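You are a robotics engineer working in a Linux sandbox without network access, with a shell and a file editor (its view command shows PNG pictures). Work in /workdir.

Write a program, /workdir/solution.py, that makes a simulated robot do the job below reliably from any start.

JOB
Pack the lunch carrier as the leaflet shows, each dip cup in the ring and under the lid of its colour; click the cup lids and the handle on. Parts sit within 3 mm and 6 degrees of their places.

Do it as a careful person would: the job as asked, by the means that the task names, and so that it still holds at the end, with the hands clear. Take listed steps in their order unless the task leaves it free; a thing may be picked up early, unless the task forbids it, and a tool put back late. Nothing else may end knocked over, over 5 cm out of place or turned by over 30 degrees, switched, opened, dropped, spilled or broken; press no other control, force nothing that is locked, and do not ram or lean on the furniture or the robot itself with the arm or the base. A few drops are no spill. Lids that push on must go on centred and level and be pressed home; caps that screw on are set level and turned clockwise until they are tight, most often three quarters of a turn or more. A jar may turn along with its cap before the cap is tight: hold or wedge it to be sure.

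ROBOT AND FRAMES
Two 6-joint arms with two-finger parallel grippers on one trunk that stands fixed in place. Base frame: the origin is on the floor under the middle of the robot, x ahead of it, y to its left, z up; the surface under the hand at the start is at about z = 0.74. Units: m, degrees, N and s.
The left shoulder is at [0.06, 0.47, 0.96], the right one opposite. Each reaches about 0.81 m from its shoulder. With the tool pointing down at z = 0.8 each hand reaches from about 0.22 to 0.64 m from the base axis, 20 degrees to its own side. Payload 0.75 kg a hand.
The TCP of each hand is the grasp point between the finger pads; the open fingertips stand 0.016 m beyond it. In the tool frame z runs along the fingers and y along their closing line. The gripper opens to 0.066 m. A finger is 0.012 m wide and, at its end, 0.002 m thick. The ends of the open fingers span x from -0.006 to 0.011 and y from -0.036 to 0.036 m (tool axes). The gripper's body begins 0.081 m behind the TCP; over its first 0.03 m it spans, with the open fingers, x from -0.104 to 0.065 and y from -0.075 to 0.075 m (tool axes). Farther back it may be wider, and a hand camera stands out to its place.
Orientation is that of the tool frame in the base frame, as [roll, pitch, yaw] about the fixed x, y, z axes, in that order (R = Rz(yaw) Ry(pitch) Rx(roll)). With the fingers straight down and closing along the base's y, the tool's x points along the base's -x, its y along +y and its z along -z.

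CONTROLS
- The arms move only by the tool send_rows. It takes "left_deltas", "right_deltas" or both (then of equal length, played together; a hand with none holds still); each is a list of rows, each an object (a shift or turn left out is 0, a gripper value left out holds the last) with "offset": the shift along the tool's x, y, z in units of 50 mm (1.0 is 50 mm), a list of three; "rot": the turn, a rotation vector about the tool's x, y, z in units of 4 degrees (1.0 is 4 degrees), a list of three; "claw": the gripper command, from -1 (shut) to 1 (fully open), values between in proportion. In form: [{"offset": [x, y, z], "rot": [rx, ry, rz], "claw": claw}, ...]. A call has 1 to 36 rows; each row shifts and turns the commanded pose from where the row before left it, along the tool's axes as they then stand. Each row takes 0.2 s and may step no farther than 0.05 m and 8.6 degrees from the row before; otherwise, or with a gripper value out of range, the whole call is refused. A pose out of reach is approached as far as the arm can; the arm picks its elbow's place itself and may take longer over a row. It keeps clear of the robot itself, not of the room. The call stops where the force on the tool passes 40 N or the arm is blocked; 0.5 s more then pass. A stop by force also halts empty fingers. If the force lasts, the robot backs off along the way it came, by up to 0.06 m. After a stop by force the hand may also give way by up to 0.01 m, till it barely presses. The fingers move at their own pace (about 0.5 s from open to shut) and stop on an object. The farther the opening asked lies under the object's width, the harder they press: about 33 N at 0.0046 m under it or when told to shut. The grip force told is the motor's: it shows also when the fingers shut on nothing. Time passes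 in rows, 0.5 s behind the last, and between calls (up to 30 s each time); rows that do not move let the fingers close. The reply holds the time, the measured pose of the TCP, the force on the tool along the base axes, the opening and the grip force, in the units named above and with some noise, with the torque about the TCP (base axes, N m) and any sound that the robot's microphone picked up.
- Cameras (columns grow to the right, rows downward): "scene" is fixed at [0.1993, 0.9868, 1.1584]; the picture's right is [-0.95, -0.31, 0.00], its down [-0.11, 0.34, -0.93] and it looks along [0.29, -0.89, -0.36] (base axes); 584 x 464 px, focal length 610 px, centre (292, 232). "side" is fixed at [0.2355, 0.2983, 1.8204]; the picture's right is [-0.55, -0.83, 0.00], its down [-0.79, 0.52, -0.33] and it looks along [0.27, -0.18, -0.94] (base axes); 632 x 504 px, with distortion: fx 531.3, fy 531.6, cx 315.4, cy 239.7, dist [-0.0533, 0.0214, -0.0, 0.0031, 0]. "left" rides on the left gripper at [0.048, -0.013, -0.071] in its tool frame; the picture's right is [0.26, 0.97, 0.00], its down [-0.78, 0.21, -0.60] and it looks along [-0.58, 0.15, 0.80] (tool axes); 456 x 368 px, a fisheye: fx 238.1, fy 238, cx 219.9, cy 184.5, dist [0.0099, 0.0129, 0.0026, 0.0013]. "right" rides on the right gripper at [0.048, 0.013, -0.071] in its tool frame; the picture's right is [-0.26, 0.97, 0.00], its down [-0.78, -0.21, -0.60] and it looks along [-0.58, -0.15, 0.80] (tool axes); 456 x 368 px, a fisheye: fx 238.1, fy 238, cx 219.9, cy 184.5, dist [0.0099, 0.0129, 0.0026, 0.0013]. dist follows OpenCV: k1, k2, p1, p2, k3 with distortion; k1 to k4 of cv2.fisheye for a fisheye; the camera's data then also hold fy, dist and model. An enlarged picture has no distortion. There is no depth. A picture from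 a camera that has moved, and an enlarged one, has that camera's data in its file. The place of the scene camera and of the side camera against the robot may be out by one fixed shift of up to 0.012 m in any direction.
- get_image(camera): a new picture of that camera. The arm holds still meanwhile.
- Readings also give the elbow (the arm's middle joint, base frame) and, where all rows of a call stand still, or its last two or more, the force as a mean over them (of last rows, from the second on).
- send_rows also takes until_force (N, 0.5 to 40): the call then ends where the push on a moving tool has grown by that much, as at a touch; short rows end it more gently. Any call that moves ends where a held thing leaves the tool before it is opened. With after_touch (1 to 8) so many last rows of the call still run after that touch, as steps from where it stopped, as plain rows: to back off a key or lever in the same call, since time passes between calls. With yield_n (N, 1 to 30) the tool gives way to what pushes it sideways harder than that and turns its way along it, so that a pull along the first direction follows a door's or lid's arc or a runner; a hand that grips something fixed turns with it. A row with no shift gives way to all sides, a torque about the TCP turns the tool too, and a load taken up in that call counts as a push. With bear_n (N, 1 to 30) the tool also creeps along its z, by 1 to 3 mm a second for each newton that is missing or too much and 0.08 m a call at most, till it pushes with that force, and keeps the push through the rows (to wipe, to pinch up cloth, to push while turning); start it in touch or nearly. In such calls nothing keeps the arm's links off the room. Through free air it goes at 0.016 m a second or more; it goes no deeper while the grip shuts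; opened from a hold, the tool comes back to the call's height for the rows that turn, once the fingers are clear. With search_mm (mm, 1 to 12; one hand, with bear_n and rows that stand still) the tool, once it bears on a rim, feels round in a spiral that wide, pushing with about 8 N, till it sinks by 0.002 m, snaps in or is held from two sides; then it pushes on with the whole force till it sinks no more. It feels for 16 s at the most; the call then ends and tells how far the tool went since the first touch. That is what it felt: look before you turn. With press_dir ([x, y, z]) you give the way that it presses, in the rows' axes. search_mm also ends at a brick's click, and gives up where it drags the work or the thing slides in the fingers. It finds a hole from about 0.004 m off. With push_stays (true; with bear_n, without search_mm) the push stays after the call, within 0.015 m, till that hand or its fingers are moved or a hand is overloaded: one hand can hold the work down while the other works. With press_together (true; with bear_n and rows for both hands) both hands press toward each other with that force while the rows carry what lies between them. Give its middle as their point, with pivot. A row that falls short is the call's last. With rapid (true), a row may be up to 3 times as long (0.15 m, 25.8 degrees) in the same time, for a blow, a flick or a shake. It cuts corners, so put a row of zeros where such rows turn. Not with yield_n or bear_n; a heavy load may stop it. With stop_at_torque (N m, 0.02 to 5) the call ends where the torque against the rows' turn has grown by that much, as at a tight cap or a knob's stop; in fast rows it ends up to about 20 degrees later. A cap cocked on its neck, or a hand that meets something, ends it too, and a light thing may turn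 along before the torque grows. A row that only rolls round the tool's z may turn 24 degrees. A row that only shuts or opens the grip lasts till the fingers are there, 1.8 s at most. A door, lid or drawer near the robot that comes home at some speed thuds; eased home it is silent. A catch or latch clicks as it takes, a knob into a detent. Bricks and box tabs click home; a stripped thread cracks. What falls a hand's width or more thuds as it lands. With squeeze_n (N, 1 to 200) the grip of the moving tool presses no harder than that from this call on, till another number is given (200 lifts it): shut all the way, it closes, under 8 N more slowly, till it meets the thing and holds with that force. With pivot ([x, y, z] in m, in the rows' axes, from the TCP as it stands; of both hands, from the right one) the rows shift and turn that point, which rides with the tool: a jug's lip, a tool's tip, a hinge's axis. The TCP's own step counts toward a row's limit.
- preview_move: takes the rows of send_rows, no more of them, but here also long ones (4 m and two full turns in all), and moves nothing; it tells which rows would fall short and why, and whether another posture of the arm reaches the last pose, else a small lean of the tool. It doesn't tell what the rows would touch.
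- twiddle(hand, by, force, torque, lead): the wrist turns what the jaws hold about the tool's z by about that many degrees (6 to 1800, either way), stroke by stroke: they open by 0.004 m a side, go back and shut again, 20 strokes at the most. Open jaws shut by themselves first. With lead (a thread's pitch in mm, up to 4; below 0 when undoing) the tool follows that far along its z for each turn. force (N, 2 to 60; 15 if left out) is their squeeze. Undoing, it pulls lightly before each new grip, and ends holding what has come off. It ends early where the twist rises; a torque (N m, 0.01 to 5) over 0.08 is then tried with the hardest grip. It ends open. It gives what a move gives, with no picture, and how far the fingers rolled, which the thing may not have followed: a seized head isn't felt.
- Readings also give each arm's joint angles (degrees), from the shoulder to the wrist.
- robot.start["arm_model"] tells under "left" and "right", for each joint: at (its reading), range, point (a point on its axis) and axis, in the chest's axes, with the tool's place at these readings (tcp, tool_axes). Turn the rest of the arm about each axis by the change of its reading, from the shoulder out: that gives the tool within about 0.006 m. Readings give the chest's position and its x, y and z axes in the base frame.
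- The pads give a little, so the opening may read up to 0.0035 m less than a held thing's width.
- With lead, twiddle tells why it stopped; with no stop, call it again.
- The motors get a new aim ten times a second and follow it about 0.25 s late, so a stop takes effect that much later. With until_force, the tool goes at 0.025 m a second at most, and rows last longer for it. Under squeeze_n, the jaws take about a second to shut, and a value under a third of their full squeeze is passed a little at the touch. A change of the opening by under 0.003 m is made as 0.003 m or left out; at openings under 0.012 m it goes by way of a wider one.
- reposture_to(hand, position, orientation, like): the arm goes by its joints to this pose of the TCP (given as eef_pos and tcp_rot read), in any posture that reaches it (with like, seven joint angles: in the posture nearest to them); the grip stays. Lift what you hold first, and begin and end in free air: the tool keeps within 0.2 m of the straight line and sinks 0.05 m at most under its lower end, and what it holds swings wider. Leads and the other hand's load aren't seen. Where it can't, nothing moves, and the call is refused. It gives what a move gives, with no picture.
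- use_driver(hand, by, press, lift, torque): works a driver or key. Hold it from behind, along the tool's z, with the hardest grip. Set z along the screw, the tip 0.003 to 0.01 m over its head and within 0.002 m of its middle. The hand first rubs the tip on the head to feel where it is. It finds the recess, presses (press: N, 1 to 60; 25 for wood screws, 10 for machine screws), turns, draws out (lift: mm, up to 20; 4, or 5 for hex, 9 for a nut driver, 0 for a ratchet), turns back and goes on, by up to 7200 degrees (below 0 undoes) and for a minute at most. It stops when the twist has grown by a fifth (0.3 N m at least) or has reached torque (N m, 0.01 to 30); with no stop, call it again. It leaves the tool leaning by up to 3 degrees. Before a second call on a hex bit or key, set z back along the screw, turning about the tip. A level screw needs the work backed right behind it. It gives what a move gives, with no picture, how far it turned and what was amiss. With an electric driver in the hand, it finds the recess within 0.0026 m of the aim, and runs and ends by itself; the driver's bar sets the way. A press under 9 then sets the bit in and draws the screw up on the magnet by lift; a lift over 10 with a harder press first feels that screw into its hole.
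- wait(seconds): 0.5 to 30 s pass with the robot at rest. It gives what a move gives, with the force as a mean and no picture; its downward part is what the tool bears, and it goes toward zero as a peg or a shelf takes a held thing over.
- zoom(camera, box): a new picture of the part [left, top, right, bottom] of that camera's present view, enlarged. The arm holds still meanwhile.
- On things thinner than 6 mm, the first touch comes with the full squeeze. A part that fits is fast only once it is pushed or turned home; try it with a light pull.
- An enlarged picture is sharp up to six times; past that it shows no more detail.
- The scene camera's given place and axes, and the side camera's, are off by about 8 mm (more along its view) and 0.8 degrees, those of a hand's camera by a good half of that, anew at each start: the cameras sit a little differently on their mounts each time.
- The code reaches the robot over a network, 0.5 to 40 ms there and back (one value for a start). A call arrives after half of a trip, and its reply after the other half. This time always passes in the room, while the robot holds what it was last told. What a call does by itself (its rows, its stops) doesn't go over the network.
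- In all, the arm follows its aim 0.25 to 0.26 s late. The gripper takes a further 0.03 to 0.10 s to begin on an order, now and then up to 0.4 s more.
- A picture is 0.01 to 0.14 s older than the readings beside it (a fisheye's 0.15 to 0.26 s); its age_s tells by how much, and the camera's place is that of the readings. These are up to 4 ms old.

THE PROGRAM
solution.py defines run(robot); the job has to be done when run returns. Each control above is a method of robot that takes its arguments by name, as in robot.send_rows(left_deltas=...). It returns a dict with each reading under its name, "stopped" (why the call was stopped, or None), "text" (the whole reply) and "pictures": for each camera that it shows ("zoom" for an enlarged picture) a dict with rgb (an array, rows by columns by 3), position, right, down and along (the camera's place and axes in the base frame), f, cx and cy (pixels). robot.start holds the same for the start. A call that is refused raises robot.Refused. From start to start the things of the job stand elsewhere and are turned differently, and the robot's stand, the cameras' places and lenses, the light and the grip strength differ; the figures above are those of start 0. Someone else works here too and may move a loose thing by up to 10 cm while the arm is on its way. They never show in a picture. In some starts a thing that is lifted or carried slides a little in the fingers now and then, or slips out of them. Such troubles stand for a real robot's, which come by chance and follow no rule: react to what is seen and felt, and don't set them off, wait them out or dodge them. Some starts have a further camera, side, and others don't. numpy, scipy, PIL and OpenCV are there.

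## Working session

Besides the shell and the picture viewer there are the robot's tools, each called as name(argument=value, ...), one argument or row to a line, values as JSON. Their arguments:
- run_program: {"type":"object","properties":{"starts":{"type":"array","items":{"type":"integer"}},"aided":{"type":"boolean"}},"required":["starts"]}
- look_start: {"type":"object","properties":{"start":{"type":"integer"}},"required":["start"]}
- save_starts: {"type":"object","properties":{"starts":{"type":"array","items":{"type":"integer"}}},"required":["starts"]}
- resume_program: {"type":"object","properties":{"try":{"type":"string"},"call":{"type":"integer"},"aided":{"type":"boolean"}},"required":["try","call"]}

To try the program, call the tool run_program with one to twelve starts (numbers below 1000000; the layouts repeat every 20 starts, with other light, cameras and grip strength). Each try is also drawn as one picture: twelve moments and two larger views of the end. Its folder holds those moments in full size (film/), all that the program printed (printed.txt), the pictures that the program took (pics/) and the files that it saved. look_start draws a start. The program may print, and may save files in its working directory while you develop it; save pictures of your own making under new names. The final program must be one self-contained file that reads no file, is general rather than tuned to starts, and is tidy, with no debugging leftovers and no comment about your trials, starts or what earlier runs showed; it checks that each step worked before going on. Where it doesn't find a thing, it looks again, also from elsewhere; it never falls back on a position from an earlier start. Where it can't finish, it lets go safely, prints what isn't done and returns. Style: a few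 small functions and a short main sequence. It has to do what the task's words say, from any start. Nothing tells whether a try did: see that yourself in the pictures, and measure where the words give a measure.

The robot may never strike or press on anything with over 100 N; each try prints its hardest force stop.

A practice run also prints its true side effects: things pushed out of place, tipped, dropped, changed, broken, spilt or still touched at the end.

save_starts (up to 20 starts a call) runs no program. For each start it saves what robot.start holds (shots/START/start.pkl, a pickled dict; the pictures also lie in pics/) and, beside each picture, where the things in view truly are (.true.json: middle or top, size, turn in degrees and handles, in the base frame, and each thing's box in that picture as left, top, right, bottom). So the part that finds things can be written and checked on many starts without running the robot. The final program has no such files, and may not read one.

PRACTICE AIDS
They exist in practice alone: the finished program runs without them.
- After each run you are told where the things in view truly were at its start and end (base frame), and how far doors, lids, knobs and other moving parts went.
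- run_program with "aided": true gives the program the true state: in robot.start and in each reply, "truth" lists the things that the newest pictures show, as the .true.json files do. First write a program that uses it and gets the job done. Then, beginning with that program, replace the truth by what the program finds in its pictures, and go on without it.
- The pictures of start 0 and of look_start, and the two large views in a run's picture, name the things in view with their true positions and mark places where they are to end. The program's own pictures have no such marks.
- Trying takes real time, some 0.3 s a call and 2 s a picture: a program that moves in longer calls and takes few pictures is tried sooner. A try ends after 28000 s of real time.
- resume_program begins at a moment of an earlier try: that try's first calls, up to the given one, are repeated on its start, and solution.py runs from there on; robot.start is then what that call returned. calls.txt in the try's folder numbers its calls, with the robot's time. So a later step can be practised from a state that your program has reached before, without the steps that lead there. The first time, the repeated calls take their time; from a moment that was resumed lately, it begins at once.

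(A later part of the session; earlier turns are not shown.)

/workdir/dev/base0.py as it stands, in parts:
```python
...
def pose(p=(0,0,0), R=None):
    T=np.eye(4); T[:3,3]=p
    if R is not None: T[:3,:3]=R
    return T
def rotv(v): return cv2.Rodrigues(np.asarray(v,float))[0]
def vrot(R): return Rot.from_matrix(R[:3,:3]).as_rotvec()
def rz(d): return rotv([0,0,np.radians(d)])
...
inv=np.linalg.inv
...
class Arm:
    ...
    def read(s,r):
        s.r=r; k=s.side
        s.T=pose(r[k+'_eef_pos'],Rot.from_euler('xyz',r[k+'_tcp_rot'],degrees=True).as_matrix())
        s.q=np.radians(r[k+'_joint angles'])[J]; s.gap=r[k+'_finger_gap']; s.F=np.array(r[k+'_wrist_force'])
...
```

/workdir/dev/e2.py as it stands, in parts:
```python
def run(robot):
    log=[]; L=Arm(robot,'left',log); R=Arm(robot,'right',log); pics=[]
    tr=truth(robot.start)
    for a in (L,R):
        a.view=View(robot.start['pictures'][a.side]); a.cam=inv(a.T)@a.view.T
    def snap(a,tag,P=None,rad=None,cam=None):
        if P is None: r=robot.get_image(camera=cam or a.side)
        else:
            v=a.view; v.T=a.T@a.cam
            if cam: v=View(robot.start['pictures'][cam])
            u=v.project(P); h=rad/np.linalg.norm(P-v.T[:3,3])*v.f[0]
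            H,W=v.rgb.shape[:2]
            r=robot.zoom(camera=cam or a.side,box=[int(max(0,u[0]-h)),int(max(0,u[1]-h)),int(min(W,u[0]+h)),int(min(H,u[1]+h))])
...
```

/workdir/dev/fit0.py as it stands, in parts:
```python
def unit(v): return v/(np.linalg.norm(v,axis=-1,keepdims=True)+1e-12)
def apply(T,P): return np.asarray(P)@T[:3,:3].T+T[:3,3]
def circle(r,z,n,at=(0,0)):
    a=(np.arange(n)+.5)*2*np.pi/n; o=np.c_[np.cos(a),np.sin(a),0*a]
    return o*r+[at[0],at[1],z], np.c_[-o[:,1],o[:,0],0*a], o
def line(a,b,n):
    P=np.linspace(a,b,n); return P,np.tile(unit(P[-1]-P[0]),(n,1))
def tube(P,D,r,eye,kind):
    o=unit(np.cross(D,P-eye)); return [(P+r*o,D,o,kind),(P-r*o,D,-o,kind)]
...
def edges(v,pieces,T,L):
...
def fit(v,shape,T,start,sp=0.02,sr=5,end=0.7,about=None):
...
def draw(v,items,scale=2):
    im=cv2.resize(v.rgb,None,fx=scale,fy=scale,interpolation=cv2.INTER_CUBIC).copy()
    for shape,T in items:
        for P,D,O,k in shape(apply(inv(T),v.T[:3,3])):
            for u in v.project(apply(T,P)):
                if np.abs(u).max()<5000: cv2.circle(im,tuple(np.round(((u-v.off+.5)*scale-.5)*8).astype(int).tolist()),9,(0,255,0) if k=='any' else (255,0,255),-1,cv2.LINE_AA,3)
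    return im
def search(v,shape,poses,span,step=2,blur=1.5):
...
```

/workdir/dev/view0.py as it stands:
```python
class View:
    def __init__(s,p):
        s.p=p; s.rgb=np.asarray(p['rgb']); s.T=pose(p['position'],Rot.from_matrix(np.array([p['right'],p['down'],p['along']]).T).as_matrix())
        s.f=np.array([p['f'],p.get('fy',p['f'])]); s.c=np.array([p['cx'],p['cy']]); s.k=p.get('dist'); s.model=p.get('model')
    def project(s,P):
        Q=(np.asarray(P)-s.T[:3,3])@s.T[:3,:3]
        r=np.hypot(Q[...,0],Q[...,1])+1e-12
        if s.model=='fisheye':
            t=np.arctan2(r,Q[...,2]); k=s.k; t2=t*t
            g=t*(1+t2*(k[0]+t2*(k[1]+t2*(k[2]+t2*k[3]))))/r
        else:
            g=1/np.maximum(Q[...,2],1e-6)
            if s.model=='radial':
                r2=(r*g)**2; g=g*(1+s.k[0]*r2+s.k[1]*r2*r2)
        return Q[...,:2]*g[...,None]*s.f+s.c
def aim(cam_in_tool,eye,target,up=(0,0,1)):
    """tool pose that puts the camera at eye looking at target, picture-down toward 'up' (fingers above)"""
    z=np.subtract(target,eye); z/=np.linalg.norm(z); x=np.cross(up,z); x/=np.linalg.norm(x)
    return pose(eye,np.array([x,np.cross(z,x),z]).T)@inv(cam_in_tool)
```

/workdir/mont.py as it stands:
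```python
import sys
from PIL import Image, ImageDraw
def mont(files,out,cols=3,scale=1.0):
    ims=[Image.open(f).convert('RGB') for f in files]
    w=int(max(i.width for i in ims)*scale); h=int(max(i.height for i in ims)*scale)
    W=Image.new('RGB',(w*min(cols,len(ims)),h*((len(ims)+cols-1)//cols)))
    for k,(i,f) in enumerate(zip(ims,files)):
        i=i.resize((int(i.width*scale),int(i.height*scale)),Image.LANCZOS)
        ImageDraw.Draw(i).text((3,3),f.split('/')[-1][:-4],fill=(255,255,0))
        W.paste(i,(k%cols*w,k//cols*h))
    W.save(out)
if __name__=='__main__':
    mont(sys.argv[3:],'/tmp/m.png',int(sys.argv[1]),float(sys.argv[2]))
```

View /tmp/m.png

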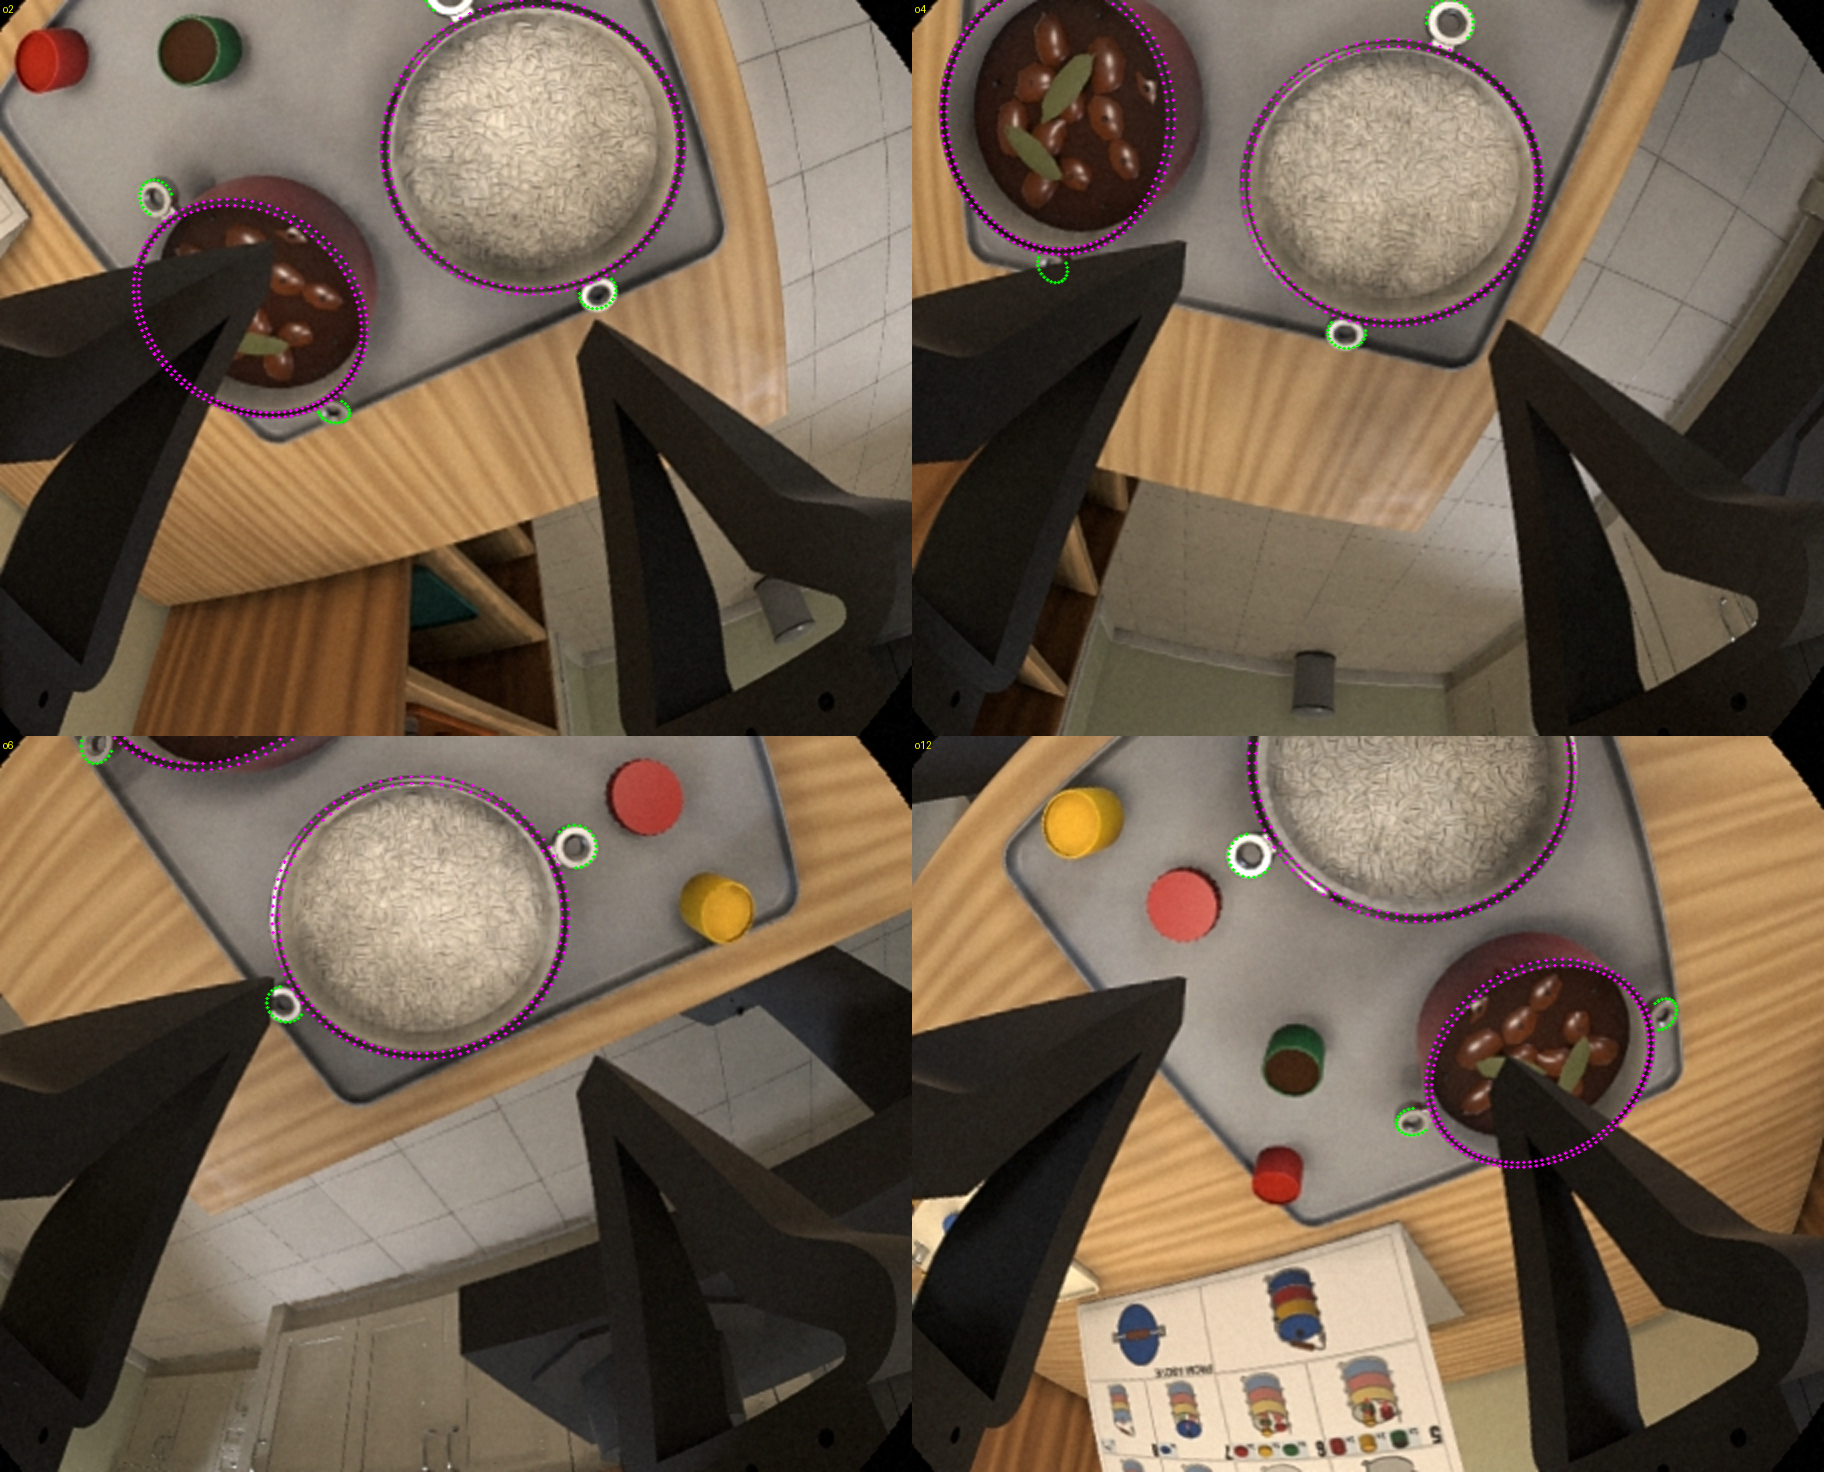

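```bash
cd /workdir/dev; cat > shapes0.py <<'E'
def features(v):
    if not hasattr(v,'F'):
        im=cv2.GaussianBlur(v.rgb.astype(np.float32),(0,0),0.8); l=np.log(im+30); r,g,b=cv2.split(l)
        v.F={'any':l,'dark':-1.7*l.max(2),'red':2*(r-g),'green':2*(g-r),'yellow':r+g-2*b,'blue':2*(b-r)}
        v.F={k:f.reshape(*l.shape[:2],-1) for k,f in v.F.items()}
    return v.F
def cylinder(a,b,r,eye,kind,n=40,ends=(0,1),inner=True):
    a,b=np.array(a,float),np.array(b,float); w=unit(b-a); rel=eye-a; side=rel-(rel@w)*w
    e1=unit(side); e2=np.cross(w,e1); k=min(1,r/np.linalg.norm(side)); out=[]
    m=max(2,int(n*np.linalg.norm(b-a)/(2*np.pi*max(r,.008))))
    for s in(-1,1):
        o=e1*k+s*e2*np.sqrt(1-k*k); P,D=line(a+(b-a)*.1+r*o,b-(b-a)*.1+r*o,m)
        if k<.8: out.append((P,D,np.tile(o,(m,1)),kind))
    t=(np.arange(n)+.5)*2*np.pi/n; o=np.outer(np.cos(t),e1)+np.outer(np.sin(t),e2); front=np.cos(t)>k
    for i in ends:
        c,up=((a,-w),(b,w))[i]; cap=(eye-c)@up>0
        for sel,kd in((front!=cap,kind),(front&cap&inner,'any')):
            if sel.any(): out.append((c+r*o[sel],np.cross(w,o[sel]),o[sel]+up,kd))
    return out
def keep(pieces,test):
    out=[]
    for P,D,O,k in pieces:
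        m=test(P)
        if m.any(): out.append((P[m],D[m],O[m],k))
    return out
def behind(P,eye,r,z0,z1,at=(0,0)):
    Q=P[:,None]+unit(eye-P)[:,None]*np.linspace(.001,.15,60)[:,None]
    return ((np.hypot(Q[...,0]-at[0],Q[...,1]-at[1])<r)&(Q[...,2]>z0)&(Q[...,2]<z1)).any(1)
DT=dict(R=.0626,z=.0486,t=.0014,ex=.076,er=.0095,ez=.040,eh=.008,ec=.006,wr=.063,wz=.002)
def tin(eye,d=DT,colour=None):
    P,D,o=circle(d['R'],d['z'],100)
    out=tube(P,D,d['t'],eye,'dark'); ears=[]
    for s in(-1,1):
        ears+=cylinder((s*d['ex'],0,d['ez']-d['eh']),(s*d['ex'],0,d['ez']),d['er'],eye,'any',24)
        ears.append((*circle(d['ec'],d['ez'],16,(s*d['ex'],0)),'any'))
    out+=keep(ears,lambda P:~behind(P,eye,.064,0,.05))
    if colour: out+=cylinder((0,0,d['wz']),(0,0,.046),d['wr'],eye,colour,60,ends=(0,))
    return out
DF=dict(R=.066,h=.004,w=.009,e=.085,px=.076,pr=.003,top=.168,tr=.0015,ch=.002)
def frame(eye,d=DF):
    out=keep(cylinder((0,0,0),(0,0,d['h']),d['R'],eye,'any',80),lambda P:np.abs(P[:,1])>.012)
    for s in(-1,1):
        out+=cylinder((s*d['px'],0,.008),(s*d['px'],0,d['top']-d['ch']),d['pr'],eye,'any',12,ends=())
        out.append((*circle(d['tr'],d['top'],8,(s*d['px'],0)),'any'))
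        c=[(s*.068,-d['w'],d['h']),(s*d['e'],-d['w'],d['h']),(s*d['e'],d['w'],d['h']),(s*.068,d['w'],d['h'])]
        for a,b in zip(c,c[1:]):
            P,D=line(a,b,8); out.append((P[1:-1],D[1:-1],np.cross(D,[0,0,1])[1:-1],'any'))
    return out
DC=dict(r=.017,z0=.0005,z1=.0265)
def cup(eye,d=DC,colour='red'): return cylinder((0,0,d['z0']),(0,0,d['z1']),d['r'],eye,colour,60,inner=False)
DK=dict(r=.0194,z0=0,z1=.011)
def cap(eye,d=DK,colour='red'): return cylinder((0,0,d['z0']),(0,0,d['z1']),d['r'],eye,colour,60)
DL=dict(R=.0635,z=.006,kr=.009,k0=.021,k1=.030)
def lid(eye,d=DL):
    return [(*circle(d['R'],d['z'],100),'blue')]+cylinder((0,0,d['k0']),(0,0,d['k1']),d['kr'],eye,'dark',30,inner=False)
DH=dict(z=.053,wr=.0085,wl=.033,r=.0028,px=.076,b=.015,sr=.0085,sh=.021)
def handle(eye,d=DH):
    out=cylinder((-d['wl'],0,d['z']),(d['wl'],0,d['z']),d['wr'],eye,'any',30,inner=False)
    for s in(-1,1):
        x=d['px']; b=d['b']; t=np.linspace(0,np.pi/2,7)
        P=np.r_[np.linspace((.038,0,d['z']),(x-b,0,d['z']),7)[:-1],np.c_[x-b+b*np.sin(t),0*t,d['z']-b+b*np.cos(t)],np.linspace((x,0,d['z']-b),(x,0,.026),4)[1:]]*[s,1,1]
        out+=tube(P,unit(np.gradient(P,axis=0)),d['r'],eye,'any')
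        out+=cylinder((s*x,0,0),(s*x,0,d['sh']),d['sr'],eye,'any',24)
    return out
def calib(items,dims,free,rounds=4):
    """items: [view, shape(eye,d), T]"""
    for it in range(rounds):
        H=np.zeros((len(free),)*2); g=np.zeros(len(free)); qs=[]
        for item in items:
            v,sh,T=item[:3]; T,info=fit(v,lambda e:sh(e,dims),T,3 if it<2 else 1.5,sp=.05,sr=10); item[2]=T; qs.append(info['q'])
            eye=apply(inv(T),v.T[:3,3]); pc=sh(eye,dims)
            P,n,u,s,w,ok=edges(v,pc,T,8); sig=2.5 if it<2 else 1.2
            p=w*np.exp(-.5*(s/sig)**2); tot=p.sum(1); q=tot/(tot+.15); tg=(p*s).sum(1)/(tot+1e-12)
            W=apply(T,P); G=np.stack([((v.project(W+e*1e-5)-u)*n).sum(1)/1e-5 for e in np.eye(3)],1)
            A=np.c_[G,np.cross(W-T[:3,3],G)]; B=[]
            for k in free:
                P2=np.concatenate([x[0] for x in sh(eye,{**dims,k:dims[k]+1e-8})])
                B.append(((apply(T,P2)-W)*G).sum(1)/1e-8 if len(P2)==len(P) else 0*q)
            B=np.array(B).T; sq=np.sqrt(q)[:,None]; A=A*sq; B=B*sq; y=tg*sq[:,0]
            Pj=lambda X:X-A@np.linalg.solve(A.T@A+np.diag([400]*3+[30]*3),A.T@X)
            H+=B.T@Pj(B); g+=B.T@Pj(y)
        H+=np.eye(len(free))*1e5; x=np.linalg.solve(H,g)
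        for k,dx in zip(free,x): dims[k]+=dx
    print({k:(round(dims[k]*1e3,2),round(sd*1e3,2)) for k,sd in zip(free,np.sqrt(np.diag(inv(H))))},np.round(qs,2))
E
cat > /workdir/dev/load.py <<'E'
exec(''.join(open('/workdir/dev/'+f).read() for f in('base0.py','view0.py','fit0.py','shapes0.py')))
np.set_printoptions(precision=1,suppress=True,linewidth=200)
from PIL import Image
import json,glob
def picfile(f):
    p=json.load(open(f[:-4]+'.json')); p['rgb']=np.array(Image.open(f).convert('RGB')); return p
def tpose(t): return pose([*t['centre'][:2],t['foot_top_z'][0]],rz(t['yaw']))
E
cat > /tmp/a.py <<'E'
exec(open('/workdir/dev/load.py').read())
View.off=0.5
D=pickle.load(open('runs/006_start3/data.pkl','rb'))
tr3={t['name']:t for f in glob.glob('shots/3/pics/*.true.json') for t in json.load(open(f))['things']}
tr0={t['name']:t for f in glob.glob('shots/0/pics/*.true.json') for t in json.load(open(f))['things']}
def items(name,sh,dims,extra=()):
    out=[]
    for p,tr in [(p['pic'],tr3) for p in D['pics'] if p['tag'].rstrip('025')==name]+[(picfile(f'runs/002_start0/pics/{k:03d}_zoom.png'),tr0) for k in extra]:
        v=View(p); T0=tpose(tr[name]); c=v.T[:3,3]
        T,sc=search(v,lambda e:sh(e,dims),[pose((T0[:3,3]-c)*k)@T0 for k in(-.06,-.03,0,.03,.06)],80,4,2.5)
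        T,_=fit(v,lambda e:sh(e,dims),T,6); out.append([v,sh,T,T0])
    return out
k=0
def show(its,dims):
    global k
    for v,sh,T,T0 in its:
        print('   ',np.degrees(vrot(T@inv(T0))),(T[:3,3]-T0[:3,3])*1e3)
        Image.fromarray(draw(v,[(lambda e:sh(e,dims),T)],2)).save(f'/tmp/c{k:02d}.png'); k+=1
from functools import partial
its=items('yellow dip tin',partial(tin,colour='yellow'),DT,(8,9,12))+items('blue rice tin',partial(tin,colour='blue'),DT,(10,))+items('red adobo tin',partial(tin,colour='red'),DT)
calib(its,DT,['R','t','er','ez','eh','ec','wr','wz'],6); show(its,DT)
its=items('carrier frame',frame,DF,(8,)); calib(its,DF,['R','h','w','e','pr','top','tr'],6); show(its,DF)
its=items('green dip cup',partial(cup,colour='green'),DC,(10,))+items('yellow dip cup',partial(cup,colour='yellow'),DC,(10,)); calib(its,DC,['z1'],4); show(its,DC)
its=items('green cup lid',partial(cap,colour='green'),DK,(11,))+items('red cup lid',partial(cap,colour='red'),DK); calib(its,DK,['z0'],4); show(its,DK)
its=items('carrier lid',lid,DL,(8,)); calib(its,DL,['kr','k0','k1'],6); show(its,DL)
its=items('carrier handle',handle,DH,(8,9,11)); calib(its,DH,['z','wr','wl','r','b','sr','sh'],6); show(its,DH)
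E
cd /workdir; rm -f /tmp/c??.png; python3 /tmp/a.py; python3 mont.py 3 0.55 /tmp/c{01,03,07,11,12,26,27,29,30}.png
```

```text
{'R': (np.float64(62.66), np.float64(0.04)), 't': (np.float64(1.56), np.float64(0.01)), 'er': (np.float64(9.25), np.float64(0.03)), 'ez': (np.float64(42.36), np.float64(0.05)), 'eh': (np.float64(8.95), np.float64(0.09)), 'ec': (np.float64(6.04), np.float64(0.04)), 'wr': (np.float64(63.64), np.float64(0.06)), 'wz': (np.float64(4.55), np.float64(0.09))} [0.7 0.7 0.8 0.7 0.7 0.6 0.7 0.8 0.7 0.6]
    [ 0.6 -3.2  3.4] [ 4.8  8.9 -5.8]
    [ 0.2 -3.7  3.7] [ 2.4 13.3  0.5]
    [ 0.2 -0.  -0.2] [-9.9 -6.5  2.1]
    [ 0.2  0.  -0.1] [-9.9 -6.3  2.2]
    [-0.1  0.5 -0.4] [-14.2  -7.1  -1.2]
    [-3.2  0.1  5. ] [ -3.5 -11.    4.3]
    [-3.7 -0.2  4.7] [-4.5 -3.9  4.5]
    [ 0.2  0.  -0.4] [-6.  -6.6  3.9]
    [-3.5 -0.1  4.6] [ -2.3 -10.    3.7]
    [-3.5 -1.  -4.1] [-3.7  0.1  3.8]
{'R': (np.float64(65.3), np.float64(0.14)), 'h': (np.float64(5.15), np.float64(0.16)), 'w': (np.float64(10.29), np.float64(0.11)), 'e': (np.float64(84.69), np.float64(0.2)), 'pr': (np.float64(2.86), np.float64(0.03)), 'top': (np.float64(167.83), np.float64(0.52)), 'tr': (np.float64(1.45), np.float64(0.08))} [0.8 0.8 0.7]
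    [-3.3  2.1  2.8] [-15.9 -16.3   6.5]
    [-3.8  2.4  3.5] [-14.2 -11.5   7.5]
    [ 0.6  0.1 -0.6] [-10.3  -1.1   7.5]
{'z1': (np.float64(25.82), np.float64(0.12))} [0.8 0.8 0.8 0.8 0.8 0.9]
    [-3.4 -0.2 -0. ] [-4.7 -7.2  3.7]
    [-3.4 -0.8  0.1] [-1.5  4.5  4.6]
    [-2.  -1.6 -0. ] [  5.2 -29.2  -8.9]
    [-2.8  0.6 -0. ] [-8.2 -6.9  4. ]
    [-2.3  1.8  0.1] [-2.1  2.3  5.5]
    [-2.3 -0.6  0. ] [ -1.9 -25.2  -6.9]
{'z0': (np.float64(-0.58), np.float64(0.06))} [0.5 0.7 0.6 0.6 0.7]
    [-1.2 -2.8 -0. ] [  6.4   3.6 -10.7]
    [-1.8 -3.   0. ] [ 8.9 10.3 -2.7]
    [ 2.  -1.1 -0. ] [  7.4 -40.8 -62.1]
    [-3.1  1.4  0. ] [-4.1 -7.3 -0.5]
    [-3.   0.8 -0. ] [2.1 2.4 1. ]
{'kr': (np.float64(11.97), np.float64(0.09)), 'k0': (np.float64(24.95), np.float64(0.23)), 'k1': (np.float64(28.02), np.float64(0.18))} [0.8 0.7 0.7]
    [-0.2 -3.3 -0. ] [ 5.3  6.7 -2.9]
    [-0.3 -3.8  0. ] [ 1.6 11.6  3.1]
    [0.6 0.1 0. ] [-10.1  -7.7   3.9]
{'z': (np.float64(53.26), np.float64(0.26)), 'wr': (np.float64(8.81), np.float64(0.03)), 'wl': (np.float64(33.75), np.float64(0.08)), 'r': (np.float64(2.46), np.float64(0.04)), 'b': (np.float64(15.77), np.float64(0.36)), 'sr': (np.float64(8.77), np.float64(0.04)), 'sh': (np.float64(21.28), np.float64(0.18))} [0.6 0.6 0.6 0.4 0.5]
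    [ 0.3 -2.7  3.5] [ 6.7  4.1 -2.5]
    [ 0.  -3.6  3.3] [5.7 7.9 2. ]
    [-7.4  1.1 -3.2] [-14.5   6.8   7.3]
    [-3.8 -1.1  3.6] [   5.6 -115.8  -31.7]
    [-1.4  3.4 -2.4] [-22.9   5.2  24.7]
```

View /tmp/m.png

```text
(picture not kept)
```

```bash
cd /workdir
cat > /tmp/a.py <<'E'
exec(open('/workdir/dev/load.py').read())
View.off=.5
D=pickle.load(open('runs/005_start0/data.pkl','rb'))
for i,p in enumerate(D['pics'][18:]):
    v=View(p['pic']); v.T=inv(p['T'])@v.T
    im=cv2.resize((255*(v.rgb/255)**.5).astype(np.uint8),None,fx=2,fy=2,interpolation=cv2.INTER_CUBIC)
    for s in(-1,1):
        for x in(-.006,0,.006,.011):
            for z in(0.016,0):
                u=v.project([x,s*p['gap']/2,z]); cv2.circle(im,tuple((u*2).astype(int).tolist()),2,(255,255,0) if z else (0,255,255),-1)
    Image.fromarray(im[150:800]).save(f'/tmp/o{i}.png'); print(p['gap'],v.T[:3,3]*1e3)
E
python3 /tmp/a.py; python3 mont.py 2 1 /tmp/o{0,2}.png
```

```text
0.066 [ 48.1 -13.2 -70.6]
0.045 [ 48.  -13.2 -70.4]
0.0251 [ 47.5 -13.4 -70.4]
0.0 [ 47.5 -13.4 -70.4]
```

View /tmp/m.png

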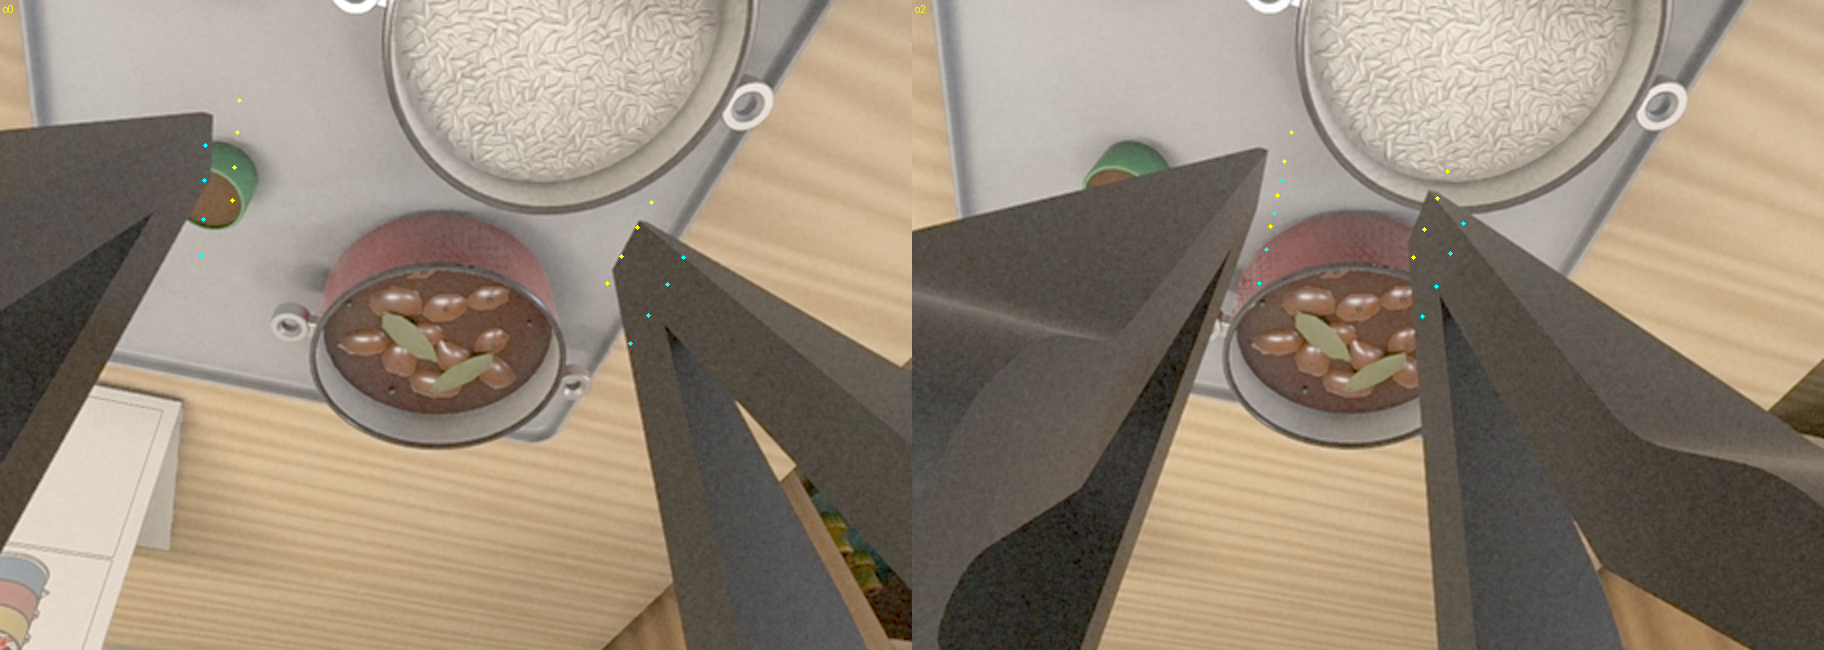

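```bash
cd /workdir; cat > /tmp/a.py <<'E'
exec(open('/workdir/dev/load.py').read())
from scipy.optimize import least_squares
View.off=.5
G=dict(xa=.006,ya=.002,xa2=.020,ya2=.010,xb=-.003,yb=0.,xb2=-.011,yb2=0.,yt=0.)
def flines(gap,d):
    out=[]
    for s in(-1,1):
        f=lambda x,y,z:np.array([x,s*(gap/2+y),z])
        out+=[(f(d['xa'],d['ya'],.016),f(d['xa2'],d['ya2'],-.014),(1,s*.3,0)),(f(d['xb'],d['yb'],.016),f(d['xb2'],d['yb2'],-.014),(-1,-s,0)),(f(d['xa']-.001,d['yt'],.016),f(d['xb']+.001,d['yt'],.016),(0,-s,1))]
    return out
def fingers(gap,d):
    def sh(eye):
        out=[]
        for k,(a,b,o) in enumerate(flines(gap,d)):
            n=8 if k%3==2 else 20
            P,D=line(a+(b-a)*.06,b-(b-a)*.06,n); out.append((P,D,np.tile(o,(n,1)),'dark'))
        return out
    return sh
# line segments from the dark mask
def segs(v,gap,T):
    sh=fingers(gap,G); P,n,u,s,w,ok=edges(v,sh(None),T,14)
    i=(w*np.exp(-.5*(s/9)**2)).argmax(1); r=np.arange(len(i)); pts=u+n*s[r,i][:,None]; good=w[r,i]>.7
    ids=np.concatenate([[k]*len(x[0]) for k,x in enumerate(sh(None))])
    return pts[good],ids[good]
data=[]
for s in(0,1,7):
    D=pickle.load(open(f'runs/005_start{s}/data.pkl','rb'))
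    for p in D['pics'][18:21]:
        v=View(p['pic']); v.T=inv(p['T'])@v.T; data.append([s,v,p['gap']])
cam0=data[0][1].T.copy()
for d in data: d[1].T=cam0
print(np.round(cam0,4))
Ts={}
for s in(0,1,7):
    _,v,g=[d for d in data if d[0]==s][0]
    T,sc=search(v,fingers(g,G),[pose((0,0,z)) for z in(-.006,-.003,0,.003,.006)],30,2,2); Ts[s]=fit(v,fingers(g,G),T,5,sp=.005,sr=.3)[0]
keys=list(G)
for rnd in range(4):
    obs=[(s,v,g,*segs(v,g,Ts[s])) for s,v,g in data]
    def res(x):
        d=dict(zip(keys,x[:9]/1e3)); out=[]
        for s,v,g,pts,ids in obs:
            k=9+6*(0,1,7).index(s); T=pose(x[k:k+3]/1e3,rotv(np.radians(x[k+3:k+6])))
            for j,(a,b,o) in enumerate(flines(g,d)):
                ua,ub=v.project(apply(T,[a,b])); t=unit(ub-ua); q=pts[ids==j]-ua; out.append(q[:,0]*t[1]-q[:,1]*t[0])
        pr=x[9:].reshape(3,6)/[30,30,30,.4,.4,.4]
        return np.r_[np.concatenate(out),pr.ravel(),(x[0]-6)*10,x[5]*3]
    x0=np.r_[[G[k]*1e3 for k in keys],np.concatenate([np.r_[Ts[s][:3,3]*1e3,np.degrees(vrot(Ts[s]))] for s in(0,1,7)])]
    r=least_squares(res,x0,loss='cauchy',f_scale=.5); x=r.x; G.update(zip(keys,x[:9]/1e3))
    for i,s in enumerate((0,1,7)): Ts[s]=pose(x[9+6*i:12+6*i]/1e3,rotv(np.radians(x[12+6*i:15+6*i])))
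    print(dict(zip(keys,x[:9].round(2).tolist())),np.median(np.abs(r.fun))); print(x[9:].reshape(3,6))
for i in(0,2,6): s,v,g=data[i]; Image.fromarray(draw(v,[(fingers(g,G),Ts[s])])[150:700]).save(f'/tmp/o{i}.png')
for side in('left','right'):
    out=[]
    for s in range(40):
        st=pickle.load(open(f'shots/{s}/start.pkl','rb')); v=View(st['pictures'][side])
        v.T=inv(pose(st[side+'_eef_pos'],Rot.from_euler('xyz',st[side+'_tcp_rot'],degrees=True).as_matrix()))@v.T
        T,sc=search(v,fingers(.066,G),[pose((0,0,z)) for z in(-.006,-.003,0,.003,.006)],20,1,1); T,info=fit(v,fingers(.066,G),T,2,sp=.005,sr=.3)
        out.append(np.r_[T[:3,3]*1e3,info['q']*10])
    out=np.array(out); print(side,np.median(out,0),out.mean(0),out.std(0)); print(out[[0,1,7]])
E
python3 /tmp/a.py; python3 mont.py 2 1 /tmp/o{0,2}.png
```

```text
[[ 0.3 -0.8 -0.6  0. ]
 [ 1.   0.2  0.2 -0. ]
 [ 0.  -0.6  0.8 -0.1]
 [ 0.   0.   0.   1. ]]
{'xa': 6.0, 'ya': 7.12, 'xa2': 19.12, 'ya2': 9.74, 'xb': -2.75, 'yb': -0.03, 'xb2': -13.27, 'yb2': 2.93, 'yt': -0.05} 0.08462306369210626
[[ 2.2 -2.6 -4.3 -0.1  0.1  0.2]
 [ 6.1 -2.3  1.6 -0.1 -0.1 -0.5]
 [-4.1  1.   1.  -0.   0.   0.1]]
{'xa': 6.0, 'ya': 2.11, 'xa2': 12.23, 'ya2': 15.0, 'xb': -3.74, 'yb': -0.04, 'xb2': -14.24, 'yb2': 2.91, 'yt': -0.03} 0.07903968640359041
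[[ 3.3 -2.6 -4.2 -0.   0.   0.3]
 [ 7.1 -2.3  1.7 -0.1 -0.1 -0.5]
 [-3.1  1.   1.1  0.   0.   0.3]]
{'xa': 6.0, 'ya': 1.95, 'xa2': 12.11, 'ya2': 15.03, 'xb': -3.75, 'yb': -0.05, 'xb2': -14.17, 'yb2': 2.87, 'yt': -0.01} 0.07141309319482048
[[ 3.3 -2.6 -4.1 -0.1  0.1  0.3]
 [ 7.1 -2.3  1.7 -0.1 -0.1 -0.4]
 [-3.   1.   1.2 -0.   0.   0.3]]
{'xa': 6.0, 'ya': 1.93, 'xa2': 12.1, 'ya2': 15.02, 'xb': -3.75, 'yb': -0.05, 'xb2': -14.16, 'yb2': 2.87, 'yt': -0.01} 0.07042949090014439
[[ 3.3 -2.6 -4.1 -0.1  0.1  0.3]
 [ 7.1 -2.3  1.7 -0.1 -0.1 -0.4]
 [-3.   1.   1.2 -0.   0.   0.3]]
left [ 2.6 -1.1  1.3  8.2] [ 1.9 -0.6  1.6  7.8] [2.9 3.6 4.4 1.1]
[[ 3.2 -3.3 -4.2  8.5]
 [ 4.3 -4.1 11.7  5.4]
 [-3.2  0.6  1.1  8.5]]
right [ 2.4 -0.3  1.1  8.6] [ 2.4 -0.2  0.9  8.3] [3.1 3.  4.  0.7]
[[-0.7 -7.3  2.1  8.5]
 [ 3.6 -1.8  2.5  8.5]
 [ 3.7  2.7  1.3  8.5]]
```

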